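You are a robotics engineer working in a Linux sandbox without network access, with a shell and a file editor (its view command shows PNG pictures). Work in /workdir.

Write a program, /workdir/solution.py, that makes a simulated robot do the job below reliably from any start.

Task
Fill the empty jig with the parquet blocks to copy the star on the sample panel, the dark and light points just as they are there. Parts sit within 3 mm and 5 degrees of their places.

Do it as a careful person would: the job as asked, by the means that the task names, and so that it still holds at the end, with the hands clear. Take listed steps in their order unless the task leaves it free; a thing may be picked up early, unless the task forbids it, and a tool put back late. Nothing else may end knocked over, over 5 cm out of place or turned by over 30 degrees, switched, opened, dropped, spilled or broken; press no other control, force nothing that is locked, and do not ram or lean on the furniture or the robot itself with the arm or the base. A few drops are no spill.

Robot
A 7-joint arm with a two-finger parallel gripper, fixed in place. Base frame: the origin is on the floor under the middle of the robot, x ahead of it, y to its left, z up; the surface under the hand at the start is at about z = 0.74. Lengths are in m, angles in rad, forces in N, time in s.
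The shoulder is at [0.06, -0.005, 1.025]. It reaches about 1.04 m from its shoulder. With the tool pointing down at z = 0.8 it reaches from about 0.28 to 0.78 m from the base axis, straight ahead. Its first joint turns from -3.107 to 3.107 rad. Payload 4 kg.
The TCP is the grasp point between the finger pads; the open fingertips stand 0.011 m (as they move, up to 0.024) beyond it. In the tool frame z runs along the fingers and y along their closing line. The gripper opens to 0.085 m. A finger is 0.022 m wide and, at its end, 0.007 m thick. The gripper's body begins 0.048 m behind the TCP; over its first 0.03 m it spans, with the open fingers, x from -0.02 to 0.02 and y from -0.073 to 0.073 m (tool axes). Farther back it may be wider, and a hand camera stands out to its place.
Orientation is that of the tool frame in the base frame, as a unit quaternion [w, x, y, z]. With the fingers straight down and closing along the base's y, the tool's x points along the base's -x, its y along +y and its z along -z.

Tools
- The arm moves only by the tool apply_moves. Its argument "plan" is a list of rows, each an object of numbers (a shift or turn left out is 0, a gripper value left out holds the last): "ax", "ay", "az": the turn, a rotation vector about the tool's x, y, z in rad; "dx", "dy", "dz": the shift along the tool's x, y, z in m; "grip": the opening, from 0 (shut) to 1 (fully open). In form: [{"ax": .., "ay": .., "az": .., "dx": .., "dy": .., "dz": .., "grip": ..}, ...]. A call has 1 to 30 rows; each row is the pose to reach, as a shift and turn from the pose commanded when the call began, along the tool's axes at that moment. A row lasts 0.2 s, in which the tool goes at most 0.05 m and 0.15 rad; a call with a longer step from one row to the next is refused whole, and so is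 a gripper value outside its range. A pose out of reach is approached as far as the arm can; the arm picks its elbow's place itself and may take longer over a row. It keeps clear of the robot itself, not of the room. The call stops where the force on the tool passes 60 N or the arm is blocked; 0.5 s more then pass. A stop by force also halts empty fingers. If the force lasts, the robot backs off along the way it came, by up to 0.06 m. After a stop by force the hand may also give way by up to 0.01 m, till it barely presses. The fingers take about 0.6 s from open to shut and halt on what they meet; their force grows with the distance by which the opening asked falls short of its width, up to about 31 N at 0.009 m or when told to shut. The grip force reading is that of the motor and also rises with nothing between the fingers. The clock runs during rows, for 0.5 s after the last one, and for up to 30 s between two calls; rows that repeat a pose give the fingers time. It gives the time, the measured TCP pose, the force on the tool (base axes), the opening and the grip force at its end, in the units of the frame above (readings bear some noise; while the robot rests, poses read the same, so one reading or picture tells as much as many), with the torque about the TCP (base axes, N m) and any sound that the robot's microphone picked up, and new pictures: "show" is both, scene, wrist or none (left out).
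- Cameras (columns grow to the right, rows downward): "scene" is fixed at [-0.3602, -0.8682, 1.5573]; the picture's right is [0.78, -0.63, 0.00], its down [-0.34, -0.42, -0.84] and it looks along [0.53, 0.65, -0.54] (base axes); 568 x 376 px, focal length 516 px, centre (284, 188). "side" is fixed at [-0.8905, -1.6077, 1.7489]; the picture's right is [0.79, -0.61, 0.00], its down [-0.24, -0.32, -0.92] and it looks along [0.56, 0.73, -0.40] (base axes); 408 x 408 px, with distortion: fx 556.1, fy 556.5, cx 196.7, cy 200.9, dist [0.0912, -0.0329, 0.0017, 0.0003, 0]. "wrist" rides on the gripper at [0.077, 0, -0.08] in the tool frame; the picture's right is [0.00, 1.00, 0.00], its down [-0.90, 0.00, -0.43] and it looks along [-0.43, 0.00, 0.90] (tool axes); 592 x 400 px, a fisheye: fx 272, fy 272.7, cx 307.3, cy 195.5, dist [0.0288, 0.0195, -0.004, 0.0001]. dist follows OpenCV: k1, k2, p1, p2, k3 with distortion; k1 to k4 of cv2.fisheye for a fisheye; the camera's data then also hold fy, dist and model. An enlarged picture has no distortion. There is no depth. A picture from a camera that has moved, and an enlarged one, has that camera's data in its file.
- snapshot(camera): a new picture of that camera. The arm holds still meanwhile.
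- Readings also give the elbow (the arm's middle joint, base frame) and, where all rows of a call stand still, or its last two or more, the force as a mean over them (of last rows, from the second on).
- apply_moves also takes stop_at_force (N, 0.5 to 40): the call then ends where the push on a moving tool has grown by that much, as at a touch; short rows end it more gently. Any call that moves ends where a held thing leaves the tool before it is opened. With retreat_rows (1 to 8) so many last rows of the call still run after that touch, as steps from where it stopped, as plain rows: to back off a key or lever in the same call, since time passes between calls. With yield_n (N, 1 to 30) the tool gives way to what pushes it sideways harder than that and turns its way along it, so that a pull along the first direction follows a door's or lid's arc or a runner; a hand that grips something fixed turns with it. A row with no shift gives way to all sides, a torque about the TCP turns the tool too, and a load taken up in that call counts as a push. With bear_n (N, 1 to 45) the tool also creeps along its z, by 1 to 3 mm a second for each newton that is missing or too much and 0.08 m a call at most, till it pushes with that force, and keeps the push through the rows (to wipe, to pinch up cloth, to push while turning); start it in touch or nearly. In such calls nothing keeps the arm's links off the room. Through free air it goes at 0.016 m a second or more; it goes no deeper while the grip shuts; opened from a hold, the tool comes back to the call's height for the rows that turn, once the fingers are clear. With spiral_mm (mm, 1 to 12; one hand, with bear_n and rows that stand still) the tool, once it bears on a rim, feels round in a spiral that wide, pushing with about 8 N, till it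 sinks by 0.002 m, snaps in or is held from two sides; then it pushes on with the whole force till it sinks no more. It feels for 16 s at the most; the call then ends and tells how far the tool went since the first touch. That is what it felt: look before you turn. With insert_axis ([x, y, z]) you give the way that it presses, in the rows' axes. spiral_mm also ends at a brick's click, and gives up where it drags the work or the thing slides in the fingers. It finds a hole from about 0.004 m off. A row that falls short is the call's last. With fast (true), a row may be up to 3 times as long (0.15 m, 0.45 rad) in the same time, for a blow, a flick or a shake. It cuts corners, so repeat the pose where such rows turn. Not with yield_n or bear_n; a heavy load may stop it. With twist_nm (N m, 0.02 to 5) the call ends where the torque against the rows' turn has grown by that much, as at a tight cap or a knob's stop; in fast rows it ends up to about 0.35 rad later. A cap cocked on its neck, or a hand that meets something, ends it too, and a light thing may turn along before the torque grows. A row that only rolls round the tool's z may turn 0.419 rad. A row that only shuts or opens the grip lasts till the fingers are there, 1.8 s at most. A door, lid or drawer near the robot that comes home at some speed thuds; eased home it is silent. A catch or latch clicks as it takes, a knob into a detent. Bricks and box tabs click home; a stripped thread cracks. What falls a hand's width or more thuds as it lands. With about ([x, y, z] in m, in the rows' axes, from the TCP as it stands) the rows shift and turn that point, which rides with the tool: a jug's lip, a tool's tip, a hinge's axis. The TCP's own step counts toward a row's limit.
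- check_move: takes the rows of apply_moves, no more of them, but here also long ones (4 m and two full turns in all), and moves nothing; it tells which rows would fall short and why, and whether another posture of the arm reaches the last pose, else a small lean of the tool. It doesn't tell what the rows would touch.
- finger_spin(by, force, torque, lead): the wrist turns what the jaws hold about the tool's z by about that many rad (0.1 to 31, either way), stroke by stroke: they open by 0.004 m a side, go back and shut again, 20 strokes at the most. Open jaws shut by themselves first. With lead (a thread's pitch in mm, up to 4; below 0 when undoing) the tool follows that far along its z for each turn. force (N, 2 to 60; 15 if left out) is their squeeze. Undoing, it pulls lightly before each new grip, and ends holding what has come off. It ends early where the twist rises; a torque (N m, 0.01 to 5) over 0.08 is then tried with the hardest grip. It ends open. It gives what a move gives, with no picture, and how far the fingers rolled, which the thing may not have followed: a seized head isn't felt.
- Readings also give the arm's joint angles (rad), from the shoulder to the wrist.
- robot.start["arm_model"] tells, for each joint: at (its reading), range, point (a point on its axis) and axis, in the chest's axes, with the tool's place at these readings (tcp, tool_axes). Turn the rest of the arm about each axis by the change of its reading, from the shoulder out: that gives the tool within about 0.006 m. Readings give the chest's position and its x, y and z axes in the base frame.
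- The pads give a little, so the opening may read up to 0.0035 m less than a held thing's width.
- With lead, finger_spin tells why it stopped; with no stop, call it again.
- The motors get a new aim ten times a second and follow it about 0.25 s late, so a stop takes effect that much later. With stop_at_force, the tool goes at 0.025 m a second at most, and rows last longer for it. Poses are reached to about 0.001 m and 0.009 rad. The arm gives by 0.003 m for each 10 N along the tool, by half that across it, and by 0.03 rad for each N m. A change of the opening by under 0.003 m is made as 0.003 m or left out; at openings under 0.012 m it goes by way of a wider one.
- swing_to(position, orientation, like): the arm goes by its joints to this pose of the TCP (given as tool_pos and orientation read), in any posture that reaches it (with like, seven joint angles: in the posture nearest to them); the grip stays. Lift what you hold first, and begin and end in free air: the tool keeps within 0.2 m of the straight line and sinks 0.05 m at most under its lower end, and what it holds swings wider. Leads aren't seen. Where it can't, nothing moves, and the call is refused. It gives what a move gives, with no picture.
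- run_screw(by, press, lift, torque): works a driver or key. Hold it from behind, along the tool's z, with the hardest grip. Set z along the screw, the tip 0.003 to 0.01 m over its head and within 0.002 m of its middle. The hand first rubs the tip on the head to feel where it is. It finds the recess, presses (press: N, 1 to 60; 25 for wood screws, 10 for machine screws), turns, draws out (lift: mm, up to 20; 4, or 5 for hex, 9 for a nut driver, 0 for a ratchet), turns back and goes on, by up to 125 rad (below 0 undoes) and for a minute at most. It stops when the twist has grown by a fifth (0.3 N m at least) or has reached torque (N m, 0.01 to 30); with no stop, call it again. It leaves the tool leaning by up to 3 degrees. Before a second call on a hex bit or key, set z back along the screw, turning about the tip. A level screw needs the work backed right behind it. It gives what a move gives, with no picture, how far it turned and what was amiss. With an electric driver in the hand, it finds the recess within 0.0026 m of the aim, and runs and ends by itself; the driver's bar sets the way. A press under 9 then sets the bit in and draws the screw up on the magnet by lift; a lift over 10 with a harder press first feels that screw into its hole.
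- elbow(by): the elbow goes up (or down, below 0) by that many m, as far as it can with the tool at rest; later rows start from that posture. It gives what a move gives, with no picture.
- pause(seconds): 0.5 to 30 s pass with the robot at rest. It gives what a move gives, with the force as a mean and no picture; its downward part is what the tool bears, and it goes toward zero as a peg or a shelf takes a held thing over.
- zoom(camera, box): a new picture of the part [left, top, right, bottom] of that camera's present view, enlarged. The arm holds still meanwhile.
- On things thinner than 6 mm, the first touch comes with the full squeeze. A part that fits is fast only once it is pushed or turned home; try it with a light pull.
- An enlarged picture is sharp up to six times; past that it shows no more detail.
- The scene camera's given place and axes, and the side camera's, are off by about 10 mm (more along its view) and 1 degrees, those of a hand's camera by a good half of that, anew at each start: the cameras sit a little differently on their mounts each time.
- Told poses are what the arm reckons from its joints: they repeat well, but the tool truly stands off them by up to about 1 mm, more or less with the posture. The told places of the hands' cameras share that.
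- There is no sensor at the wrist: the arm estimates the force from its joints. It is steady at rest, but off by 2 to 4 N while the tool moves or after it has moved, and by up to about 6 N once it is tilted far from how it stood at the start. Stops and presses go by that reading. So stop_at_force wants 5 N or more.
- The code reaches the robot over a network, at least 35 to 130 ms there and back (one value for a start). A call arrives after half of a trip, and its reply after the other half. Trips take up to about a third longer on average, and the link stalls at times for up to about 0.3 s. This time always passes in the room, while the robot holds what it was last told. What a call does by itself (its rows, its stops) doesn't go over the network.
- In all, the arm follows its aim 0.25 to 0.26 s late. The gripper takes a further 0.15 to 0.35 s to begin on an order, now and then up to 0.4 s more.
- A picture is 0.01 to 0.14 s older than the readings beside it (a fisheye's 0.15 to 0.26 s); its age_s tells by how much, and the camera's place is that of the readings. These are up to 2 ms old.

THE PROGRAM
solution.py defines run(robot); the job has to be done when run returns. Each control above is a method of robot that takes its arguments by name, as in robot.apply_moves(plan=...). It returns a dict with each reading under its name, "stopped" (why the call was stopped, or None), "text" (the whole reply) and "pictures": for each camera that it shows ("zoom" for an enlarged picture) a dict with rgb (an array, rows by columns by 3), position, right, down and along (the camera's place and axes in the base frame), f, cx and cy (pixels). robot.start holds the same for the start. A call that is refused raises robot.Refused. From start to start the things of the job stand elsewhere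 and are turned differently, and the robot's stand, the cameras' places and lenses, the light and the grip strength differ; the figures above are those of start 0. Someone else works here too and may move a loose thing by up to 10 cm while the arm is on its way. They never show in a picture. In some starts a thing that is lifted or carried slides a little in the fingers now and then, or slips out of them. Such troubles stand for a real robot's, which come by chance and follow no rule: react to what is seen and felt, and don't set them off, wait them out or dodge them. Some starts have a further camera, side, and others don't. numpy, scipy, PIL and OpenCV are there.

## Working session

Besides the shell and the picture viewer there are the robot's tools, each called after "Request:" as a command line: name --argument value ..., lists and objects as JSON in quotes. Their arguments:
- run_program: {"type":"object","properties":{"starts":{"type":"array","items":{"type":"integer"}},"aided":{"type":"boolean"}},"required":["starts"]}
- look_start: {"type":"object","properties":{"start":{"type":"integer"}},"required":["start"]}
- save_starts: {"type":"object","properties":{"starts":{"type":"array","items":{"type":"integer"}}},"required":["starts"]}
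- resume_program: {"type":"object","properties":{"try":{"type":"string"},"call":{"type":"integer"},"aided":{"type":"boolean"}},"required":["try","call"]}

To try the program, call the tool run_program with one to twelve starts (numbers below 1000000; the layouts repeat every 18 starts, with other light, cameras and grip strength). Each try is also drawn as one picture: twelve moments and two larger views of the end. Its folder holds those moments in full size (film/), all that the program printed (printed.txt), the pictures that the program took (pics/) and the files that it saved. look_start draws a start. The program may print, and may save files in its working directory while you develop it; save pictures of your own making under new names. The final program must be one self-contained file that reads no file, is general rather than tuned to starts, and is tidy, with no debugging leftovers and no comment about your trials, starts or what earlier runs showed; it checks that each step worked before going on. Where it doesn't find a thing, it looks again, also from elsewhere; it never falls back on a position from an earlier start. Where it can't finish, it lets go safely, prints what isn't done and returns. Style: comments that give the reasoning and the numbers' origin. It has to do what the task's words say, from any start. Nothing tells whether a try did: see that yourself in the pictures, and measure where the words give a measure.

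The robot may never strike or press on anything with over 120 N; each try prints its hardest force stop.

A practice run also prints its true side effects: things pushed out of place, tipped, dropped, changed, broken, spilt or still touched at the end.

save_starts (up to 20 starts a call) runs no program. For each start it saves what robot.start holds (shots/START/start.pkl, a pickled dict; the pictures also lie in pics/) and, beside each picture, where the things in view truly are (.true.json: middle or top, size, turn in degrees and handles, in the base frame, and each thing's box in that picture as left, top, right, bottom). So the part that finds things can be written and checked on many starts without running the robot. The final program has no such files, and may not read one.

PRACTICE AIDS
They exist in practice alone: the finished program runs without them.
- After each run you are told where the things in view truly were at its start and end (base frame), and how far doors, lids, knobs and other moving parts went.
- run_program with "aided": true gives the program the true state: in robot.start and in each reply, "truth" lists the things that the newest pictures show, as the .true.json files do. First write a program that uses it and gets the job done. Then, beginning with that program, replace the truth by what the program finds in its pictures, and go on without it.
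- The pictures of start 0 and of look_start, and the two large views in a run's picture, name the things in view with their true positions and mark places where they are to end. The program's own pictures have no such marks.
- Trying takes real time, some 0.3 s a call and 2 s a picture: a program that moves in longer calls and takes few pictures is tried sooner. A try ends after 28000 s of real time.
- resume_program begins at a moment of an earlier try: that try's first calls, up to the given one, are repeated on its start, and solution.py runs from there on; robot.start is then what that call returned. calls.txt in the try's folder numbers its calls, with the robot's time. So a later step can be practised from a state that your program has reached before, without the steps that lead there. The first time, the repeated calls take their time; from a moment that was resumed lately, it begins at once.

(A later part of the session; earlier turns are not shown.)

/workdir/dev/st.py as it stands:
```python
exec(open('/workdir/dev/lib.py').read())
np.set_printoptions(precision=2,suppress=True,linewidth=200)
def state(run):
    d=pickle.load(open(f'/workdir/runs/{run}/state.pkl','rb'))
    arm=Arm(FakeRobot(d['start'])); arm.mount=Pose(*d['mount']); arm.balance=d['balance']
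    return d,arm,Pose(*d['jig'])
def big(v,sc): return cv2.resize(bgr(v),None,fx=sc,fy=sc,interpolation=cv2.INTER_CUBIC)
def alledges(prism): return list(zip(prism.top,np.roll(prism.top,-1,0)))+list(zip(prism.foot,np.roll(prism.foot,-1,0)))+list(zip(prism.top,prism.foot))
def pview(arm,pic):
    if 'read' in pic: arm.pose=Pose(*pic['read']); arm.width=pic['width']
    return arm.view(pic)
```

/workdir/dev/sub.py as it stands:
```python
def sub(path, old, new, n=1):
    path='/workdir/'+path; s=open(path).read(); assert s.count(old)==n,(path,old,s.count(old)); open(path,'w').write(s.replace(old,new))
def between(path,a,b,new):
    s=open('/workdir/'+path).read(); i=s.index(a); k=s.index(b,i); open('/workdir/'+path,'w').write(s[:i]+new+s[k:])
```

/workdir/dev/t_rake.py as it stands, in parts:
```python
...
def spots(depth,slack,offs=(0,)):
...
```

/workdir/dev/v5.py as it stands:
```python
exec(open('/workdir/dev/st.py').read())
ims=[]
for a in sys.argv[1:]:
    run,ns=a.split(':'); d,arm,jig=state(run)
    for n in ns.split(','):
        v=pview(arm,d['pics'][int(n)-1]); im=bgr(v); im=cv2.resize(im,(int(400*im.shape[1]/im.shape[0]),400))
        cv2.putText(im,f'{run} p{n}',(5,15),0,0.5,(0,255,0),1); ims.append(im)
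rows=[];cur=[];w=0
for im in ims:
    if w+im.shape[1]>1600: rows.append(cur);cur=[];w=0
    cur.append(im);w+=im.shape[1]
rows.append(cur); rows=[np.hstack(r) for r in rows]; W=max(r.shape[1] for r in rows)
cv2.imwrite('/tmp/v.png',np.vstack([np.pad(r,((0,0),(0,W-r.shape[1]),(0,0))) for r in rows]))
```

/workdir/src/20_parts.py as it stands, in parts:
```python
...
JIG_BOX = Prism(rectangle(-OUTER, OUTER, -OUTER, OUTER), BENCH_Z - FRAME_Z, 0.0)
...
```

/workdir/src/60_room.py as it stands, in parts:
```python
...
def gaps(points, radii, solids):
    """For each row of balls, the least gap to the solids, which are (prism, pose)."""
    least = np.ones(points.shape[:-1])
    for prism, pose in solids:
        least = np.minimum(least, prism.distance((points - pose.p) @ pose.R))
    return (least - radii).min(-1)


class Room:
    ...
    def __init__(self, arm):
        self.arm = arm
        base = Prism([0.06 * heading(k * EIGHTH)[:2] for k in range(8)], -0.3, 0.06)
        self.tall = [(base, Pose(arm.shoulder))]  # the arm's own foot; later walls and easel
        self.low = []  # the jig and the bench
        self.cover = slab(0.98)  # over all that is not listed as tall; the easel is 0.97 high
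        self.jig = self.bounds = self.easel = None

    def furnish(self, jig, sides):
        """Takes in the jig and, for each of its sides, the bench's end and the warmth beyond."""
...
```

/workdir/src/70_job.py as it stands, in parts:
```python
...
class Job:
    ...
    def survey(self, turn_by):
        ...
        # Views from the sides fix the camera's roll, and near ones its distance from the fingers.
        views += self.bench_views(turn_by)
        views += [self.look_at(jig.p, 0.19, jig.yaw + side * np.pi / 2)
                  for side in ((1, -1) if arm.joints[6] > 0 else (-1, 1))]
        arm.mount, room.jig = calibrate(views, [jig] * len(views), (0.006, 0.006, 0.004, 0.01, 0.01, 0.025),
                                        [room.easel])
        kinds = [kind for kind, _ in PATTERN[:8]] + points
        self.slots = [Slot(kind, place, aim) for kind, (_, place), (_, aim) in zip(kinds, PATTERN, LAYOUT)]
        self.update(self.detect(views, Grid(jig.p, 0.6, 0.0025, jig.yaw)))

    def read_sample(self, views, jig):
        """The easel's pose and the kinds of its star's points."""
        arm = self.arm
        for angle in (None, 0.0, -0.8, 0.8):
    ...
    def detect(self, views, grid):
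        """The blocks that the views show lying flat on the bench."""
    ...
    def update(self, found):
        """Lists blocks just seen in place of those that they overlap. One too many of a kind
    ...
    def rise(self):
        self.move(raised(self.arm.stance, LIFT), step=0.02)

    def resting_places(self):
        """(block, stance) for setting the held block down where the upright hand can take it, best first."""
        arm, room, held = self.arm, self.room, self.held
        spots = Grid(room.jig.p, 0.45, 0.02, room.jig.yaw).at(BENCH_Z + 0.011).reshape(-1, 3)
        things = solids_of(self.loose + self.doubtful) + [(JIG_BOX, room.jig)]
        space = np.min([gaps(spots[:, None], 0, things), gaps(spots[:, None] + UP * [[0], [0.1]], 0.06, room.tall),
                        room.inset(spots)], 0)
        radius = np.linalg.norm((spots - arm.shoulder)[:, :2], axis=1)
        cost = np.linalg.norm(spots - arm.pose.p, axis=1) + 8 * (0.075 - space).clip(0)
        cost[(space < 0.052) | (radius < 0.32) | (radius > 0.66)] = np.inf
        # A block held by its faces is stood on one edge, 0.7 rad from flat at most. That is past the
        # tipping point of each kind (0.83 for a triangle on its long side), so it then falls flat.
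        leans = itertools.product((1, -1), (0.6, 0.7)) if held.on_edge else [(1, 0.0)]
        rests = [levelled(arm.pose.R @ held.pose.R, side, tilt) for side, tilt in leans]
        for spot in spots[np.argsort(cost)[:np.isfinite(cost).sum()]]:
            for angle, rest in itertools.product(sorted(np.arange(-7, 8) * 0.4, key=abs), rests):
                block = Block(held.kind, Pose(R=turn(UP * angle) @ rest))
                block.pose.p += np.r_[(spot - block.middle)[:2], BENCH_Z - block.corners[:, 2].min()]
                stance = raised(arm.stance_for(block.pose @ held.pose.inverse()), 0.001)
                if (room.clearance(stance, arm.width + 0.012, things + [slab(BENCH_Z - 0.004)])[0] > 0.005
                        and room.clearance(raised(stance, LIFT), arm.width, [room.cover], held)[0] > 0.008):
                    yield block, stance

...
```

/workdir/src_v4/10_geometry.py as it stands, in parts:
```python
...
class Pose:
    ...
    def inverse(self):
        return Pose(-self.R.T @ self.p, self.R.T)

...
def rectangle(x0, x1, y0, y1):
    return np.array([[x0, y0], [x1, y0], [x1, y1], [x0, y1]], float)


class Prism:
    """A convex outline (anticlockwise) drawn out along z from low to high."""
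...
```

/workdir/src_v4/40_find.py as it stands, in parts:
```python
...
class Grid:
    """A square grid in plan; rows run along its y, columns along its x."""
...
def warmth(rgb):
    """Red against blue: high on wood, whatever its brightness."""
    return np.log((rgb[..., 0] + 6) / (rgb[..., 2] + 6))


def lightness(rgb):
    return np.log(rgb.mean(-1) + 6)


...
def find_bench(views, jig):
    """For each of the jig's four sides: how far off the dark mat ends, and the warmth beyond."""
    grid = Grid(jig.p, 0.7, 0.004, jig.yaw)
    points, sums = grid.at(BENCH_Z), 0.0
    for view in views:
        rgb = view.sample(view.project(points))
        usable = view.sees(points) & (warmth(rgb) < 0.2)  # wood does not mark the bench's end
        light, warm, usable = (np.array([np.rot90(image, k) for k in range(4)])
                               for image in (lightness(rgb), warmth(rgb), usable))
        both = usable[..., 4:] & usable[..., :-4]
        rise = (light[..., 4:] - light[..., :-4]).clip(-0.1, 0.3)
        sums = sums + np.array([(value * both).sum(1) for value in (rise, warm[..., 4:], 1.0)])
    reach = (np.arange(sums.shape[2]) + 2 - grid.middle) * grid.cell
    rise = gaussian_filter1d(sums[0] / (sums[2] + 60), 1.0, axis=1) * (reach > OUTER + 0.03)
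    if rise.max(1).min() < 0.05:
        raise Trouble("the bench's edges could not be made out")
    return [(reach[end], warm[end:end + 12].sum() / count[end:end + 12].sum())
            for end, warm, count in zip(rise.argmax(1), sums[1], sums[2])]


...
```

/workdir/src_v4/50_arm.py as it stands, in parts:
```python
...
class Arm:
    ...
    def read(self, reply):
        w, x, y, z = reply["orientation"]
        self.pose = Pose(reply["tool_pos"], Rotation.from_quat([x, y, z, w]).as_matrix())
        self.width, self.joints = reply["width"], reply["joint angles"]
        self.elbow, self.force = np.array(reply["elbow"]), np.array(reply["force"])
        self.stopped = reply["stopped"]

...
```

```bash
cd /workdir && cat > /tmp/e.py <<'E'
exec(open('/workdir/dev/sub.py').read())
p='src/40_find.py'
sub(p,'''        light, warm, usable = (np.array([np.rot90(image, k) for k in range(4)])
                               for image in (lightness(rgb), warmth(rgb), usable))
''','''        near = usable & (np.linalg.norm(points - jig.p, axis=2) < 0.25)
        if not near.any():
            continue
        # Nor do shadows or the robot's black stand, so nothing counts as darker than the mat.
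        light = lightness(rgb).clip(np.percentile(lightness(rgb)[near], 40))
        light, warm, usable = (np.array([np.rot90(image, k) for k in range(4)])
                               for image in (light, warmth(rgb), usable))
''')
sub(p,'''    return [(reach[end], warm[end:end + 12].sum() / count[end:end + 12].sum())
            for end, warm, count in zip(rise.argmax(1), sums[1], sums[2])]
''','''    # Of several strong edges, the nearest is the bench's.
    ends = ((rise > 0.6 * rise.max(1, keepdims=True)) & (rise >= np.roll(rise, -1, 1))).argmax(1)
    return [(reach[end], warm[end:end + 12].sum() / count[end:end + 12].sum())
            for end, warm, count in zip(ends, sums[1], sums[2])]
''')
p='src/70_job.py'
sub(p,'''        self.update(self.detect(views, Grid(jig.p, 0.6, 0.0025, jig.yaw)))

    def read_sample''','''        self.update(self.detect(views, Grid(jig.p, 0.6, 0.0025, jig.yaw)))
        x, y, _ = jig.inverse()(np.vstack([jig(JIG_BOX.top)] + [block.middle for block in self.loose])).T
        room.proven = Prism(rectangle(x.min(), x.max(), y.min(), y.max()), -1, 1), jig

    def read_sample''')
sub(p,'''        cost[(space < 0.052)''','''        cost += 8 * gaps(spots[:, None], 0, [room.proven]).clip(0)
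        cost[(space < 0.052)''')
p='src/60_room.py'
sub(p,'''        self.jig = self.bounds = self.easel = None
''','''        self.jig = self.bounds = self.easel = None
        self.proven = None  # the part of the bench that was seen to bear things
''')
E
python3 /tmp/e.py; cat > dev/t_bench4.py <<'E'
exec(open('/workdir/dev/st.py').read())
for f in sorted(glob.glob('/workdir/runs/0*_start*/state.pkl')):
    run=f.split('/')[-2]
    if int(run[:3])<14 or run[:3]=='020': continue
    d,arm,jig=state(run)
    views=[pview(arm,p) for p in d['pics'][:12] if p.get('dist') is not None]
    print(run.ljust(12),np.array(find_bench(views[1:5],jig)).T.ravel())
E
python3 dev/t_bench4.py | awk '{$1="";print}' | sort | uniq -c | cut -c1-80
grep -v -E "grip <|settle <|measure_jig|hunt|triangle@|None" runs/021_start14/trace.txt | sed -n '88,400p' | grep -E "INJECT|TROUBLE|take|rake|drag|adopt < True|stray|correct|STOPPED|SOUND|insert < (False|None)" | cut -c1-170 | head -90
```

```text
      1  [ 0.48 0.43 0.21 0.43 0.07 0.08 0.06 -0.21]
      1  [ 0.48 0.43 0.21 0.44 0.09 0.09 0.08 -0.19]
      2  [ 0.48 0.43 0.22 0.43 0.07 0.08 0.06 -0.21]
      1  [ 0.48 0.43 0.22 0.44 0.09 0.09 0.06 -0.19]
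      1  [ 0.48 0.43 0.22 0.44 0.09 0.09 0.07 -0.19]
      1  [ 0.48 0.43 0.22 0.44 0.09 0.09 0.08 -0.18]
      1  [ 0.48 0.43 0.22 0.44 0.09 0.1 0.07 -0.19]
      1  [ 0.48 0.43 0.22 0.44 0.11 0.09 0.06 -0.21]
      1  [ 0.48 0.43 0.22 0.44 0.13 0.09 0.07 -0.2 ]
      1  [ 0.48 0.43 0.22 0.44 0.13 0.1 0.07 -0.2 ]
      1  [ 0.49 0.43 0.21 0.44 0.08 0.09 0.06 -0.18]
      1  [ 0.49 0.43 0.21 0.44 0.1 0.09 0.06 -0.2 ]
      2  [ 0.49 0.43 0.22 0.44 0.09 0.09 0.06 -0.17]
      1  [ 0.49 0.43 0.22 0.44 0.09 0.09 0.06 -0.21]
      2  [ 0.49 0.43 0.22 0.44 0.09 0.1 0.06 -0.17]
      1  [ 0.49 0.43 0.22 0.44 0.1 0.09 0.06 -0.17]
      2  [ 0.49 0.43 0.22 0.44 0.1 0.09 0.06 -0.18]
      1  [ 0.49 0.43 0.22 0.44 0.1 0.09 0.06 -0.19]
      3  [ 0.49 0.43 0.22 0.44 0.1 0.09 0.07 -0.2 ]
      1  [ 0.49 0.43 0.22 0.44 0.11 0.09 0.06 -0.17]
      1  [ 0.49 0.43 0.22 0.44 0.11 0.09 0.06 -0.21]
      1  [ 0.49 0.43 0.22 0.44 0.11 0.09 0.07 -0.2 ]
[441|p134] take > light@[ 9.73 20.05] z774.0 t0.0 c0.00 upTrue st[ 0.62  0.18  0.79  1.53  0.   -0.  ] open52
[446|p134] take < w35.9 held [ 0.    0.   15.12] y157.50 t0.00
[474|p147] correct > slot 12 err 0.74 proud False to [-0.09 -0.13]
[474|p147] drag > [16.5  45.53 12.  ] by [ 2.48 -0.94  0.  ] tw -0.003
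[493|p158] take > dark@[  5.2  176.61] c0.00 upTrue st[ 0.62  0.34  0.78  1.46  0.   -0.  ] open52
[498|p158] take < w35.9 held [ 0.    0.   15.12] y22.50 t0.00
[501|p158] INJECT 2 dark [ 22.98 -10.69  20.48] y-116.34 t0.16
[504|p158] step TROUBLE injected
[514|p162] find_stray < 0.92 dark@[ 23.39 -10.82] z773.5 t0.4
[516|p163] measure_stray < q1.0 dark@[ 23.47 -10.88] z774.0 t0.0
[568|p185] measure_stray < q0.94 dark@[ 23.5  -10.93] z776.1 t3.4
[570|p186] measure_stray < q0.89 dark@[ 23.41 -10.91] z777.1 t11.9
[570|p186] take > dark@[ 23.41 -10.91] z777.1 t11.9 c1.07 upFalse st[0.64 0.15 0.79 1.3  0.1  0.18] open48
[575|p186] step TROUBLE the fingers did not get hold of the dark block
[585|p190] find_stray < 0.83 dark@[16.17 -8.74] z774.5 t0.9
[587|p191] measure_stray < q1.0 dark@[15.68 -9.41] z774.0 t0.0
[589|p192] measure_stray < q0.98 dark@[16.   -9.15] z774.0 t0.0
[589|p192] take > dark@[16.   -9.15] z774.0 t0.0 c0.72 upFalse st[ 0.63  0.15  0.79 -1.98  0.   -0.  ] open55
[594|p192] take < w38.7 held [ 0.    0.   13.62] y-1.87 t0.00
[674|p228] correct > slot 7 err 1.09 proud False to [0. 0.]
[674|p228] drag > [  3.24 -76.46  12.  ] by [-3.76 -0.54  0.  ] tw 0.003
[691|p238] correct > slot 7 err 0.81 proud False to [0. 0.]
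[691|p238] drag > [  2.28 -76.75  12.  ] by [-2.84 -0.21  0.  ] tw 0.010
[708|p248] correct > slot 12 err 0.75 proud False to [ 0.01 -0.03]
[710|p249] measure_stray < q0.8 light@[16.82 44.2 ] z775.4 t0.3
[710|p249] take > light@[16.82 44.2 ] z775.4 t0.3 c0.20 upFalse st[ 0.63  0.2   0.79 -2.29 -0.   -0.  ] open52
[715|p249] take < w35.9 held [-7.    0.   13.62] y-22.50 t0.00
[734|p259] take > light@[  1.2  180.64] c0.00 upTrue st[ 0.61  0.34  0.78 -1.51  0.   -0.  ] open52
[739|p259] take < w35.9 held [ 0.    0.   15.12] y-157.50 t0.00
[756|p265] take > dark@[  20.11 -179.62] c0.00 upTrue st[ 0.63 -0.02  0.78  1.6   0.   -0.  ] open52
[764|p265] take < w36.4 held [ 0.    0.   15.12] y22.50 t0.00
[782|p271] take > dark@[-142.63 -175.57] c0.00 upTrue st[ 0.47 -0.02  0.78  0.22  0.   -0.  ] open52
[787|p271] take < w35.9 held [ 0.    0.   15.12] y-157.50 t0.00
[789|p271] INJECT 3 dark [-21.66  10.69  20.68] y66.42 t0.11
[792|p271] step TROUBLE injected
[802|p275] find_stray < 0.82 dark@[-20.05   7.81] z774.0 t1.5
[804|p276] measure_stray < q0.88 dark@[-19.84   8.92] z775.7 t1.4
[856|p298] measure_stray < q0.88 dark@[-19.4    8.87] z774.5 t0.8
[856|p298] take > dark@[-19.4    8.87] z774.5 t0.8 c2.77 upFalse st[ 0.6   0.17  0.79  1.11 -0.75  0.14] open56
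[861|p298] take < w40.0 held [ 5.25 -2.65 12.65] y2.49 t44.18
[880|p308] step TROUBLE a light block is not in its place
[888|p312] find_stray < 0.91 light@[ 6.23 44.88] z773.8 t0.5
[890|p313] measure_stray < q0.8 light@[ 5.9  44.87] z775.3 t3.4
[976|p352] measure_stray < q0.81 light@[ 6.51 45.86] z775.3 t0.2
[976|p352] take > light@[ 6.51 45.86] z775.3 t0.2 c0.90 upTrue st[ 0.62  0.21  0.79  0.86 -0.   -0.  ] open42
[982|p352] take < w35.9 held [ 0.    0.   15.12] y157.50 t0.00
[1007|p366] correct > slot 7 err 0.93 proud False to [0. 0.]
[1007|p366] drag > [  2.72 -76.63  12.  ] by [-3.23 -0.35  0.  ] tw 0.003
[1025|p377] correct > slot 11 err 0.35 proud False to [0.38 0.56]
[1025|p377] drag > [ 19.2  -43.72  12.  ] by [-0.34 -0.93  0.  ] tw 0.004
[1043|p388] correct > slot 14 err 0.72 proud False to [ 0.28 -0.31]
[1043|p388] drag > [-17.96 -46.49  12.  ] by [-0.5   1.77  0.  ] tw 0.016
[1063|p400] take > dark@[-177.07   18.14] c0.00 upTrue st[ 0.44  0.18  0.78  1.58  0.   -0.  ] open52
[1070|p400] take < w35.9 held [ 0.    0.   15.12] y22.50 t0.00
[1096|p406] take > light@[-104.78 -293.38] c0.00 upTrue st[ 0.51 -0.13  0.78  0.66  0.   -0.  ] open52
[1102|p406] take < w35.9 held [ 0.    0.   15.12] y22.50 t0.00
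[1123|p412] take > light@[-140.19  256.52] c0.00 upTrue st[ 0.47  0.42  0.78  0.1   0.   -0.  ] open52
[1128|p412] take < w35.9 held [ 0.    0.   15.12] y-157.50 t0.00
[1146|p417] correct > slot 13 err 0.39 proud False to [0.17 0.36]
[1146|p417] drag > [-43.38  18.98  12.  ] by [-1.85 -0.04  0.  ] tw -0.024
[1169|p432] take > dark@[ -98.72 -397.46] c0.00 upTrue st[ 0.51 -0.24  0.78  0.33  0.   -0.  ] open52
[1176|p432] take < w35.9 held [ 0.    0.   15.12] y-157.50 t0.00
[1195|p438] take > dark@[111.73 293.3 ] c0.60 upFalse st[ 0.72  0.44  0.77  1.44  0.59 -0.08] open52
[1201|p438] take < w35.9 held [ 2.29 -0.   13.28] y-26.65 t34.38
[1210|p439] take > dark@[-20.63 220.11] c0.00 upTrue st[ 0.59  0.38  0.78  1.44  0.   -0.  ] open52
[1215|p439] take < w35.9 held [ 0.    0.   15.12] y-22.50 t0.00
[1235|p444] correct > slot 9 err 0.73 proud False to [-0.49  1.08]
[1235|p444] drag > [-19.2   46.41  12.  ] by [ 0.17 -0.65  0.  ] tw 0.022
[1258|p460] correct > slot 9 err 0.69 proud False to [-0.3   0.71]
[1258|p460] drag > [-19.02  46.34  12.  ] by [ 0.17 -1.1   0.  ] tw 0.019
[1281|p476] correct > slot 9 err 0.69 proud False to [-0.3  0.7]
[1281|p476] drag > [-19.09  46.32  12.  ] by [ 0.28 -1.08  0.  ] tw 0.019
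[1339|p524] correct > slot 9 err 0.64 proud False to [-0.29  0.61]
[1339|p524] drag > [-19.25  46.09  12.  ] by [ 0.55 -0.86  0.  ] tw 0.020
```

```bash
cd /workdir && for s in 3 10 11; do echo "== $s"; grep -E "INJECT|TROUBLE|upFalse|rake|drag|adopt < True|correct|STOPPED|SOUND|insert < (False|None)" runs/021_start$s/trace.txt | cut -c1-170; done; grep -B8 -A8 -m1 "did not get hold" runs/021_start11/trace.txt | cut -c1-170
```

```text
== 3
[151|p38] take > triangle@[ 48.7 268.6] c0.30 upFalse st[ 0.61  0.53  0.77  3.35  0.06 -0.29] open52
[192|p44] take > square@[183.1  303.14] c0.75 upFalse st[ 0.74  0.55  0.77  1.17  0.69 -0.29] open67
[231|p50] take > triangle@[ 14.46 348.07] c0.45 upFalse st[ 0.57  0.6   0.77  3.58  0.19 -0.41] open52
[237|p50] STOPPED stopped in row 6: the held thing left the tool; the commanded pose is now t at [535.1 436.2 824.3] F [-0.9, 0.9, 0.8] w 0.023
[237|p50] step TROUBLE a triangle block slipped out of the fingers
[318|p73] INJECT 1 light [ -6.73 -34.54  20.48] y-25.29 t0.23
[321|p73] step TROUBLE injected
[333|p78] take > light@[ -8.41 -34.56] z775.3 t0.6 c0.50 upFalse st[0.56 0.22 0.79 2.31 0.01 0.  ] open46
[394|p95] INJECT 2 dark [19.05 10.45 21.58] y147.08 t0.16
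[397|p95] step TROUBLE injected
[410|p100] take > dark@[17.77 10.53] z774.0 t0.0 c0.36 upFalse st[ 0.58  0.27  0.79  3.14  0.   -0.  ] open57
[434|p111] correct > slot 4 err 0.78 proud False to [0. 0.]
[434|p111] drag > [76.28  2.36 12.  ] by [ 0.78 -2.83  0.  ] tw -0.002
[474|p128] correct > slot 9 err 0.55 proud False to [0.2  0.48]
[474|p128] drag > [-16.76  44.62  12.  ] by [-2.09  0.97  0.  ] tw -0.012
[503|p141] INJECT 3 dark [22.38 14.69 19.58] y97.20 t0.16
[506|p141] step TROUBLE injected
[521|p147] rake > dark@[21.86 13.81] z774.0 t0.0
[521|p147] drag > [21.86 13.81 12.  ] by [ 8.97 -0.77  0.  ] tw 0.000
[537|p152] take > dark@[29.78 13.83] z774.8 t4.8 c1.86 upFalse st[ 0.59  0.27  0.79  2.25 -0.02 -0.08] open47
[609|p176] correct > slot 14 err 0.33 proud False to [ 0.13 -0.12]
[609|p176] drag > [-17.52 -44.85  12.  ] by [-1.42 -0.25  0.  ] tw 0.018
[630|p190] correct > slot 15 err 0.40 proud False to [0.1 0.3]
[630|p190] drag > [ 43.59 -19.29  12.  ] by [1.82 1.28 0.  ] tw -0.005
[678|p211] take > dark@[-130.25   63.41] c0.50 upFalse st[ 0.43  0.32  0.78  0.68  0.   -0.  ] open46
[715|p218] take > light@[-96.77 397.71] c0.60 upFalse st[ 0.46  0.65  0.77 -1.86  0.58 -0.17] open52
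== 10
[104|p28] STOPPED stopped in row 2: the held thing left the tool; the commanded pose is now t at [606.3 333.6 826.1] F [-0.1, -0.9, -1.5] w 0.0231
[104|p28] step TROUBLE a triangle block slipped out of the fingers
[171|p46] take > triangle@[196.13 206.13] c0.15 upFalse st[ 0.31  0.69  0.78  3.61  0.07 -0.13] open52
[210|p52] take > square@[136.19 345.44] c0.15 upFalse st[ 0.17  0.74  0.77  1.33  0.15 -0.04] open67
[248|p58] take > square@[ 205.5  -367.65] c0.15 upFalse st[ 0.72  0.29  0.77  3.18  0.01 -0.15] open67
[332|p80] INJECT 1 light [ -8.97 -19.1   21.28] y8.28 t0.32
[335|p80] step TROUBLE injected
[346|p85] take > light@[ -9.57 -23.62] z774.8 t0.5 c0.72 upFalse st[ 0.33  0.38  0.79 -1.55  0.01  0.  ] open64
[369|p95] correct > slot 2 err 1.40 proud False to [0. 0.]
[431|p115] INJECT 2 light [-16.04 -17.43  21.08] y-172.95 t0.11
[434|p115] step TROUBLE injected
[556|p153] correct > slot 15 err 0.66 proud False to [-0.79 -0.07]
[556|p153] drag > [ 42.87 -19.68  12.  ] by [1.63 1.33 0.  ] tw -0.022
[585|p169] STOPPED stopped in row 2: the held thing left the tool; the commanded pose is now t at [-24.6 560.  827.3] F [-0.5, -0.4, -2.0] w 0.0241
[585|p169] step TROUBLE a light block slipped out of the fingers
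[635|p194] take > light@[-107.15  386.67] c1.67 upFalse st[-0.01  0.61  0.77  0.07 -0.05  0.75] open64
== 11
[182|p48] take > square@[ 188.03 -182.5 ] c0.15 upFalse st[ 0.72  0.27  0.77 -0.57 -0.08 -0.13] open67
[221|p54] take > triangle@[-114.31  362.59] c0.30 upFalse st[ 0.13  0.44  0.77 -0.2   0.06  0.29] open52
[237|p55] STOPPED stopped in row 6: the force on the tool changed by as much as was asked; th at [179.  404.1 782.3] F [-0.6, -0.1, 1.1] w 0.0517
[237|p55] step TROUBLE the fingers did not get hold of the triangle block
[254|p61] STOPPED stopped in row 6: the force on the tool changed by as much as was asked; th at [178.8 405.2 782.1] F [-1.6, -0.5, 0.8] w 0.0524
[254|p61] step TROUBLE the fingers did not get hold of the triangle block
[273|p73] take > triangle@[-100.66  298.96] c0.74 upFalse st[ 0.16  0.41  0.77  0.59  0.   -0.  ] open60
[332|p84] correct > slot 13 err 0.54 proud False to [ 0.89 -0.3 ]
[332|p84] drag > [-42.77  18.19  12.  ] by [-1.74  0.14  0.  ] tw 0.012
[358|p95] INJECT 1 light [12.33 33.36 20.58] y155.28 t0.36
[361|p95] step TROUBLE injected
[372|p100] take > light@[14.93 33.2 ] z775.2 t0.3 c1.10 upFalse st[ 0.45  0.3   0.79  0.67  0.   -0.  ] open42
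[433|p117] INJECT 2 light [  4.03 -27.53  20.48] y5.23 t0.11
[436|p117] step TROUBLE injected
[451|p122] take > light@[  3.99 -28.37] z774.6 t0.7 c1.22 upFalse st[0.48 0.24 0.79 0.15 0.   0.01] open58
[628|p182] take > dark@[ 145.5  -272.16] c0.15 upFalse st[ 0.76  0.17  0.78  1.1   0.13 -0.07] open52
[226|p54] take < w35.5 held [-0.97  0.   13.56] y-90.00 t17.19
[231|p54] grip < 44.5 44.5
[232|p54] park < triangle@[-100.  300.] []
[234|p54] grip < 51.8 51.7
[235|p55] look_again < triangle@[-100.  300.] -> 1.4 n=9 
[235|p55] take > triangle@[-101.02  299.02] c0.00 upTrue st[ 0.18  0.4   0.78 -0.2   0.   -0.  ] open52
[236|p55] settle < True miss [-0.08  0.02 -0.02] F[-0.4  0.1  0. ]
[237|p55] STOPPED stopped in row 6: the force on the tool changed by as much as was asked; th at [179.  404.1 782.3] F [-0.6, -0.1, 1.1] w 0.0517
[237|p55] step TROUBLE the fingers did not get hold of the triangle block
[238|p55] hunt > 0 ['triangle'] [-101.02  299.02]
[240|p55] grip < 85.0 85.1
[245|p58] find_stray < 0.88 triangle@[-101.04  300.26] z766.0 t6.0
[248|p59] measure_stray < q0.0 triangle@[-101.1   299.88] z765.1 t1.5
[248|p59] adopt < False
[248|p59] hunt < [] n=9
[250|p60] measure_stray < q0.0 triangle@[-101.68  299.84] z764.3 t0.7
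[250|p60] look_again < triangle@[-101.1   299.88] z765.1 t1.5 -> 1.0 n=9 
```

```bash
cd /workdir && python3 dev/v5.py 021_start11:54,55,56,59,60,61,72,73 2>&1 | tail -1; sed -n '/^\[250|p60/,/^\[280/p' runs/021_start11/trace.txt | cut -c1-170
```

```text
[250|p60] measure_stray < q0.0 triangle@[-101.68  299.84] z764.3 t0.7
[250|p60] look_again < triangle@[-101.1   299.88] z765.1 t1.5 -> 1.0 n=9 
[252|p61] measure_stray < q0.83 triangle@[-100.84  300.01]
[252|p61] look_again < triangle@[-101.68  299.84] z764.3 t0.7 -> 1.3 n=9 
[252|p61] take > triangle@[-100.84  300.01] c0.00 upTrue st[ 0.18  0.4   0.78  2.94 -0.01 -0.  ] open52
[253|p61] settle < True miss [-0.27  0.22  0.19] F[-0.4  1.  -0.2]
[254|p61] STOPPED stopped in row 6: the force on the tool changed by as much as was asked; th at [178.8 405.2 782.1] F [-1.6, -0.5, 0.8] w 0.0524
[254|p61] step TROUBLE the fingers did not get hold of the triangle block
[255|p61] hunt > 0 ['triangle'] [-100.93  299.92]
[257|p61] grip < 85.0 85.1
[262|p64] hunt < [] n=9
[264|p65] measure_jig < q0.99 [-0.28  0.7  -0.21  0.51 -0.43  0.26]
[271|p72] inspect < 0:(-0.2,-0.6,0.1) 1:(0.4,-0.8,0.1) 2:(0.5,-0.2,-0.3) 3:(-0.2,-0.2,-0.1) 5:(-0.0,-1.0,-0.0) 6:(0.7,0.3,-0.5) 7:(1.5,-0.3,0.1) minq 1.0 err 0.62
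[273|p73] look_again < triangle@[-101.6   298.88] -> 0.9 n=9 ['light@[-150.32  308.22]']
[273|p73] take > triangle@[-100.66  298.96] c0.74 upFalse st[ 0.16  0.41  0.77  0.59  0.   -0.  ] open60
[274|p73] grip < 59.9 60.4
[275|p73] settle < True miss [-0.14  0.21 -0.02] F[-0.2  0.8 -0.4]
[277|p73] grip < 37.5 49.6
[279|p73] take < w49.6 held [ 9.48 12.3  11.68] y-45.00 t0.00
[284|p73] grip < 58.6 58.3
[285|p73] park < triangle@[-80. 180.] []
[287|p74] look_again < triangle@[-80. 180.] -> 0.5 n=9 
[287|p74] take > triangle@[-80.37 179.73] c0.00 upTrue st[ 0.28  0.33  0.78 -0.19  0.   -0.  ] open52
[288|p74] settle < True miss [-0.29  0.51 -0.32] F[-0.6  0.5 -0.4]
[290|p74] grip < 23.5 35.5
[292|p74] take < w35.5 held [ 0.    0.   13.68] y-90.00 t0.00
[292|p74] lay > slot 4 triangle
[294|p75] measure_held < True q1.0 [ 0.15  0.72 12.58] y-90.04 t0.00 w35.5
[296|p76] measure_jig < q0.98 [-0.52 -0.01  0.03  0.2   0.07 -0.48]
[297|p76] settle < True miss [ 0.41  0.18 -0.29] F[-0.5  0.1  0. ]
[300|p76] settle < True miss [0.7  0.26 0.1 ] F[-3.2 -0.7 -1.4]
[303|p76] grip < 44.5 44.5
[304|p76] insert < True aim [0. 0.] F[-1.1  0.9 -1. ]
[304|p76] lay < True [-0.07  0.26] 0.00
[306|p76] grip < 85.0 84.7
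[307|p77] measure_jig < q0.99 [-0.4   0.46 -0.29  0.64 -0.24 -0.19]
[308|p78] inspect < 4:(-0.4,0.7,0.1) minq 1.0 err 0.62
[310|p79] look_again < light@[-145.89   32.61] -> 0.9 n=8 
[310|p79] take > light@[-145.97   31.72] c0.00 upTrue st[ 0.34  0.18  0.78  0.    0.   -0.  ] open52
[311|p79] settle < True miss [-0.19  0.4   0.02] F[-1.6  0.  -0.7]
[313|p79] grip < 24.0 35.9
[315|p79] take < w35.9 held [ 0.    0.   15.12] y-22.50 t0.00
[315|p79] lay > slot 13 light
[318|p80] measure_held < True q0.99 [-0.67  0.54 14.89] y-22.74 t0.00 w35.9
[320|p81] measure_jig < q0.99 [ 0.15  0.21 -0.16  0.03 -0.36 -0.15]
[322|p81] settle < True miss [0.28 0.07 0.02] F[-0.9  0.3 -0.7]
[324|p82] measure_held < True q1.0 [-0.89  0.37 15.34] y-22.64 t0.00 w35.9
[326|p82] grip < 44.9 45.2
[327|p82] insert < True aim [ 0.89 -0.3 ] F[-0.6  0.7 -1. ]
[327|p82] lay < True [ 0.92 -0.59] -0.12
[330|p82] grip < 85.0 85.1
[331|p83] measure_jig < q1.0 [ 0.19 -0.57 -0.19  0.52  0.53  0.  ]
[332|p84] inspect < 13:(2.1,-0.4,-0.7) minq 1.0 err 0.62
[332|p84] correct > slot 13 err 0.54 proud False to [ 0.89 -0.3 ]
[332|p84] drag > [-42.77  18.19  12.  ] by [-1.74  0.14  0.  ] tw 0.012
[339|p84] grip < 85.0 84.7
[340|p85] measure_jig < q0.99 [ 0.18 -0.51 -0.02  0.53  0.48  0.13]
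[349|p94] inspect < 0:(-0.3,-0.3,-0.1) 1:(0.3,-0.3,-0.1) 2:(0.4,0.4,0.1) 3:(-0.3,0.5,-0.0) 4:(-0.4,0.7,-0.1) 5:(-0.4,-0.2,-0.0) 6:(0.4,0.1,0.0) 7:(1.4,0.4,-0.0) 13:(0.8,-
[351|p95] look_again < light@[-147.29 -102.35] -> 0.6 n=7 
[351|p95] take > light@[-146.84 -101.95] c0.00 upTrue st[ 0.43  0.09  0.78  2.38  0.   -0.  ] open52
[352|p95] settle < True miss [0.3  0.47 0.62] F[-0.1  1.6 -0.1]
[354|p95] grip < 24.0 35.9
[356|p95] take < w35.9 held [ 0.    0.   15.12] y-22.50 t0.00
[358|p95] INJECT 1 light [12.33 33.36 20.58] y155.28 t0.36
[360|p95] grip < 44.9 45.2
[361|p95] step TROUBLE injected
[361|p95] hunt > 0 ['light'] [12.36 33.3 ]
[363|p95] grip < 85.0 85.1
[368|p98] find_stray < 0.89 light@[14.7  34.12] z777.7 t3.2
[370|p99] measure_stray < q0.89 light@[14.66 33.25] z776.0 t1.4
[370|p99] adopt < False
[370|p99] hunt < [] n=7
[372|p100] measure_stray < q0.9 light@[14.93 33.2 ] z775.2 t0.3
[372|p100] look_again < light@[14.66 33.25] z776.0 t1.4 -> 0.9 n=7 
[372|p100] take > light@[14.93 33.2 ] z775.2 t0.3 c1.10 upFalse st[ 0.45  0.3   0.79  0.67  0.   -0.  ] open42
[373|p100] settle < True miss [0.33 0.42 0.24] F[ 0.   0.4 -0.9]
[375|p100] grip < 24.0 35.9
[377|p100] take < w35.9 held [-7.    0.   13.62] y-157.50 t0.00
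[382|p100] grip < 44.9 45.2
[383|p100] park < light@[-80. 180.] []
[385|p100] grip < 85.0 85.1
[386|p101] measure_jig < q0.99 [-0.41 -0.11 -0.06  0.8   0.22  0.03]
[395|p110] inspect < 0:(-0.3,-0.4,0.1) 1:(0.4,-0.4,0.0) 2:(0.6,0.3,-0.1) 3:(-0.2,0.4,0.0) 4:(-0.2,0.2,-0.1) 5:(0.1,-0.4,0.0) 6:(0.7,0.1,0.1) 7:(1.5,0.4,0.0) 13:(1.1,-0.7,
[397|p111] look_again < light@[-80. 180.] -> 0.1 n=7 
[397|p111] take > light@[-80.04 180.07] c0.00 upTrue st[ 0.28  0.33  0.78  0.68  0.   -0.  ] open52
[398|p111] settle < True miss [0.15 0.29 0.22] F[-1.9  0.2 -0.6]
[400|p111] grip < 24.0 35.9
[402|p111] take < w35.9 held [ 0.    0.   15.12] y22.50 t0.00
[402|p111] lay > slot 12 light
[404|p112] measure_held < True q1.0 [-0.57  0.57 14.9 ] y22.22 t0.00 w35.9
[406|p113] measure_jig < q0.98 [ 0.25 -0.35 -0.05  0.82 -0.08  0.87]
[413|p113] settle < True miss [-0.18 -0.08  0.59] F[-1.9  1.3 -0.9]
[415|p114] measure_held < True q1.0 [-0.69  0.58 15.02] y22.24 t0.00 w35.9
[417|p114] grip < 44.9 45.2
[418|p114] insert < True aim [-0.06 -0.31] F[-0.7 -0.2 -1.8]
[418|p114] lay < True [ 0.57 -0.35] -0.22
[420|p114] grip < 85.0 85.1
[421|p115] measure_jig < q1.0 [ 0.33 -0.31 -0.09  0.53  0.45  0.37]
[422|p116] inspect < 12:(-1.2,-0.2,-0.5) minq 1.0 err 0.53
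[424|p117] look_again < light@[  84.6  -173.62] -> 1.0 n=6 
[424|p117] take > light@[  85.46 -173.18] c0.00 upTrue st[ 0.64  0.2   0.78  2.42  0.   -0.  ] open52
[427|p117] settle < True miss [ 0.3   0.73 -0.18] F[-0.2  1.2  0. ]
[429|p117] grip < 24.0 36.5
[431|p117] take < w36.5 held [ 0.    0.   15.12] y-22.50 t0.00
[433|p117] INJECT 2 light [  4.03 -27.53  20.48] y5.23 t0.11
[435|p117] grip < 45.5 45.2
[436|p117] step TROUBLE injected
[436|p117] hunt > 0 ['light'] [  4.01 -27.55]
[438|p117] grip < 85.0 85.1
[445|p120] find_stray < 0.86 light@[  4.09 -27.97] z776.2 t1.3
[448|p121] measure_stray < q0.8 light@[  4.06 -27.69] z775.5 t0.7
[448|p121] adopt < False
[448|p121] hunt < [] n=6
[451|p122] measure_stray < q0.83 light@[  3.99 -28.37] z774.6 t0.7
[451|p122] look_again < light@[  4.06 -27.69] z775.5 t0.7 -> 1.1 n=6 
[451|p122] take > light@[  3.99 -28.37] z774.6 t0.7 c1.22 upFalse st[0.48 0.24 0.79 0.15 0.   0.01] open58
[452|p122] settle < True miss [-0.03 -0.07  0.2 ] F[-0.9 -0.2 -0.9]
[454|p122] grip < 24.0 36.5
[456|p122] take < w36.5 held [ 6.55 -2.47 13.62] y136.87 t0.00
[462|p122] grip < 45.5 45.2
[463|p122] park < light@[ 100. -180.] []
[465|p122] grip < 85.0 85.1
[466|p123] measure_jig < q0.98 [-0.5  -0.16 -0.24  0.83  0.09 -0.07]
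[476|p133] inspect < 0:(-0.2,-0.5,0.1) 1:(0.4,-0.5,0.2) 2:(0.6,0.3,-0.2) 3:(-0.3,0.7,0.1) 4:(-0.1,-0.0,-0.1) 5:(-0.1,-0.4,-0.1) 6:(0.7,0.1,0.0) 7:(1.5,0.3,-0.0) 12:(-1.2,
[478|p134] look_again < dark@[ -24.92 -199.71] -> 1.1 n=6 
[478|p134] take > dark@[ -24.74 -200.75] c0.00 upTrue st[ 0.59  0.1   0.78  0.56  0.   -0.  ] open52
[479|p134] settle < True miss [-0.13  0.09  0.42] F[-1.1 -0.9  0. ]
[481|p134] grip < 24.0 35.9
[483|p134] take < w35.9 held [ 0.    0.   15.12] y-22.50 t0.00
[483|p134] lay > slot 11 dark
[485|p135] measure_held < True q0.97 [-0.47  0.45 15.07] y-22.67 t0.00 w35.9
[487|p136] measure_jig < q0.88 [-0.34 -0.2  -0.09  1.05  0.1  -0.91]
[488|p136] settle < True miss [ 0.12  0.26 -0.18] F[-1.2  1.2 -0.2]
[490|p137] measure_held < True q1.0 [-0.36  0.49 14.9 ] y-22.66 t0.00 w35.9
[492|p137] grip < 44.9 45.2
[493|p137] insert < True aim [-0.02  0.94] F[-0.2  0.5 -0.2]
[493|p137] lay < True [-0.58  1.02] 0.66
[496|p137] grip < 85.0 85.1
[497|p138] measure_jig < q0.99 [-0.34  0.07 -0.13  0.48 -0.43  0.12]
[498|p139] inspect < 11:(-0.7,1.3,0.9) minq 1.0 err 0.53
[500|p140] look_again < dark@[  0.   233.38] -> 0.4 n=5 
[500|p140] take > dark@[  0.37 233.41] c0.00 upTrue st[ 0.3   0.43  0.78  0.19  0.   -0.  ] open52
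[501|p140] settle < True miss [0.03 0.17 0.42] F[-1.3  1.1 -0.6]
[503|p140] grip < 24.0 35.9
[505|p140] take < w35.9 held [ 0.    0.   15.12] y-22.50 t0.00
[505|p140] lay > slot 9 dark
[507|p141] measure_held < True q1.0 [-0.14  0.42 14.67] y-22.56 t0.00 w35.9
[509|p142] measure_jig < q0.91 [ 0.35 -0.37 -0.2   0.7   0.12  0.3 ]
[513|p142] settle < True miss [ 0.21 -0.29 -0.49] F[-0.8  1.7  0.2]
[515|p143] measure_held < True q0.99 [-0.91  0.08 15.62] y-22.66 t0.00 w35.9
[517|p143] grip < 44.9 45.2
[518|p143] insert < True aim [-0.5   0.31] F[-0.5  0.3 -1.3]
[518|p143] lay < True [-0.28 -0.07] -0.44
[521|p143] grip < 85.0 85.1
[522|p144] measure_jig < q0.99 [ 0.09 -0.54 -0.14  0.64  0.61  0.14]
[523|p145] inspect < 9:(-0.8,0.8,-0.7) minq 0.87 err 0.54
[525|p146] look_again < light@[ 100. -180.] -> 4.5 n=4 
[525|p146] take > light@[  95.52 -179.3 ] c0.02 upTrue st[ 0.66  0.2   0.78  0.95  0.   -0.  ] open52
[526|p146] settle < True miss [ 0.27  0.53 -0.08] F[-0.9 -0.7 -1.2]
[528|p146] grip < 24.0 35.9
[530|p146] take < w35.9 held [ 0.    0.   15.12] y22.50 t0.00
[530|p146] lay > slot 15 light
[532|p147] measure_held < True q1.0 [-0.32  0.6  14.1 ] y22.71 t0.00 w35.9
[534|p148] measure_jig < q0.86 [-0.26 -0.45 -0.04  0.01  0.42 -0.14]
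[541|p148] settle < True miss [-0.   -0.68  0.43] F[ 0.   0.8 -1.7]
[543|p149] measure_held < True q1.0 [-0.24  0.61 13.88] y22.66 t0.00 w35.9
[545|p149] grip < 44.9 45.2
[546|p149] insert < True aim [-0.27  0.25] F[-0.5  0.4 -0.7]
[546|p149] lay < True [0.17 0.48] 0.45
[548|p149] grip < 85.0 85.1
[549|p150] measure_jig < q0.98 [-0.44 -0.03 -0.14  0.86  0.28 -0.34]
[550|p151] inspect < 15:(0.0,0.1,0.6) minq 0.82 err 0.54
[552|p152] look_again < light@[-179.29  258.42] -> None n=2 ['triangle@[-148.92  299.3 ]']
[552|p152] hunt > 0 ['light'] [-179.29  258.42]
[554|p152] grip < 85.0 85.1
[559|p155] hunt < [] n=3
[561|p156] measure_jig < q0.99 [ 0.02 -0.32 -0.27  0.48  0.47 -0.06]
[574|p169] inspect < 0:(-0.1,-0.6,-0.1) 1:(0.6,-0.4,-0.1) 2:(0.6,0.2,-0.0) 3:(-0.3,0.7,0.2) 4:(-0.4,0.4,-0.0) 5:(0.2,-0.5,-0.1) 6:(0.6,-0.1,0.0) 7:(1.5,0.3,0.0) 9:(-0.7,0
[576|p170] look_again < light@[-149.77  307.63] -> 1.3 n=3 
[576|p170] take > light@[-150.41  308.72] c0.00 upTrue st[ 0.14  0.38  0.78  3.29  0.   -0.  ] open52
[577|p170] settle < True miss [ 0.05 -0.51 -0.38] F[-0.9  0.5 -0.6]
[579|p170] grip < 24.0 35.9
[581|p170] take < w35.9 held [ 0.    0.   15.12] y22.50 t0.00
[581|p170] lay > slot 14 light
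[584|p171] measure_held < True q1.0 [ 0.39  0.54 15.08] y22.63 t0.00 w35.9
[586|p172] measure_jig < q0.91 [-0.27 -0.1  -0.13  1.13 -0.02 -1.03]
[589|p172] settle < True miss [ 0.08  0.29 -0.19] F[-0.6  0.3 -0.7]
[591|p173] measure_held < True q1.0 [ 0.59  0.56 14.74] y22.58 t0.00 w35.9
[593|p173] grip < 44.9 45.2
[594|p173] insert < True aim [-0.09 -0.64] F[-2.2 -0.3 -0.2]
[594|p173] lay < True [ 0.33 -1.4 ] 1.40
[597|p173] grip < 85.0 85.1
[598|p174] measure_jig < q1.0 [-0.42  0.27 -0.05  0.54 -0.31 -0.22]
[599|p175] inspect < 14:(-0.1,-0.7,1.2) minq 0.76 err 0.53
[601|p176] look_again < dark@[ 43.79 349.36] -> 0.4 n=2 
[601|p176] take > dark@[ 43.92 349.01] c0.00 upTrue st[ 0.25  0.54  0.78  0.37  0.   -0.  ] open52
[602|p176] settle < True miss [-0.4  -0.59 -0.48] F[-1.   0.7 -1. ]
[604|p176] grip < 24.0 35.9
[606|p176] take < w35.9 held [ 0.    0.   15.12] y-22.50 t0.00
[606|p176] lay > slot 8 dark
[608|p177] measure_held < True q1.0 [-0.29  0.36 15.02] y-22.71 t0.00 w35.9
[610|p178] measure_jig < q0.79 [-0.26 -0.4  -0.08  0.04  0.24  0.67]
[617|p178] settle < True miss [-0.09  0.4  -0.16] F[ 0.   0.8 -1.5]
[619|p179] measure_held < True q1.0 [-0.36  0.24 15.25] y-22.57 t0.00 w35.9
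[621|p179] grip < 44.9 45.2
[622|p179] insert < True aim [-0.94 -0.26] F[-1.8 -0.6  0.4]
[622|p179] lay < True [-1.1  -0.08] 0.02
[624|p179] grip < 85.0 85.1
[625|p180] measure_jig < q0.99 [-0.42 -0.23 -0.03  0.94  0.28 -0.2 ]
[626|p181] inspect < 8:(-1.6,0.3,-0.8) minq 0.8 err 0.53
[628|p182] look_again < dark@[ 145.6  -271.01] -> 1.1 n=1 
[628|p182] take > dark@[ 145.5  -272.16] c0.15 upFalse st[ 0.76  0.17  0.78  1.1   0.13 -0.07] open52
[629|p182] settle < True miss [ 0.42 -0.05  0.28] F[-1.1  0.6 -0.6]
[631|p182] grip < 24.0 35.9
[633|p182] take < w35.9 held [ 0.46  0.   13.59] y22.73 t8.59
[638|p182] grip < 44.9 45.2
[639|p182] park < dark@[  80. -260.] []
[641|p182] grip < 52.0 52.4
[642|p183] look_again < dark@[  80. -260.] -> 0.6 n=1 
[642|p183] take > dark@[  79.94 -260.62] c0.00 upTrue st[ 0.7   0.14  0.78  1.11  0.   -0.  ] open52
[643|p183] settle < True miss [ 0.11 -0.06 -0.28] F[-0.2  0.9 -0.5]
[645|p183] grip < 24.0 35.9
[647|p183] take < w35.9 held [ 0.    0.   15.12] y22.50 t0.00
[647|p183] lay > slot 10 dark
[650|p184] measure_held < True q0.99 [-0.21  0.53 15.06] y22.41 t0.00 w35.9
[652|p185] measure_jig < q0.95 [-0.43  0.43 -0.09  0.01 -0.49 -0.69]
[653|p185] settle < True miss [-0.04 -0.05  0.45] F[0.2 0.  0.4]
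[655|p186] measure_held < True q1.0 [ 0.31  0.66 14.57] y22.50 t0.00 w35.9
[657|p186] grip < 44.9 45.2
[658|p186] insert < True aim [-0.02 -0.38] F[-0.8  0.4 -1.7]
[658|p186] lay < True [-0.46 -0.41] -0.16
[660|p186] grip < 85.0 85.1
[661|p187] measure_jig < q0.99 [ 0.07  0.42 -0.06  0.1  -0.02 -0.14]
[662|p188] inspect < 10:(-0.0,-0.4,-0.3) minq 0.94 err 0.53
[665|p189] measure_jig < q0.99 [ 0.16  0.38 -0.03  0.07 -0.02 -0.01]
[681|p205] inspect < 0:(-0.6,-0.7,-0.0) 1:(0.3,-0.5,0.0) 2:(0.3,0.2,0.0) 3:(-0.6,0.5,0.1) 4:(-0.6,0.6,-0.0) 5:(-0.3,-0.6,-0.1) 6:(0.5,0.2,-0.0) 7:(1.5,0.3,-0.0) 8:(-1.2,0
[684|p206] measure_jig < q0.99 [-0.35 -0.44 -0.23  0.72  0.22 -0.05]
[700|p222] inspect < 0:(-0.5,-0.6,0.2) 1:(0.4,-0.5,0.1) 2:(0.4,0.3,-0.2) 3:(-0.5,0.6,0.2) 4:(-0.4,0.3,-0.1) 5:(-0.2,-0.5,0.0) 6:(0.6,0.1,0.0) 7:(1.6,0.5,-0.1) 8:(-1.4,0.2
```

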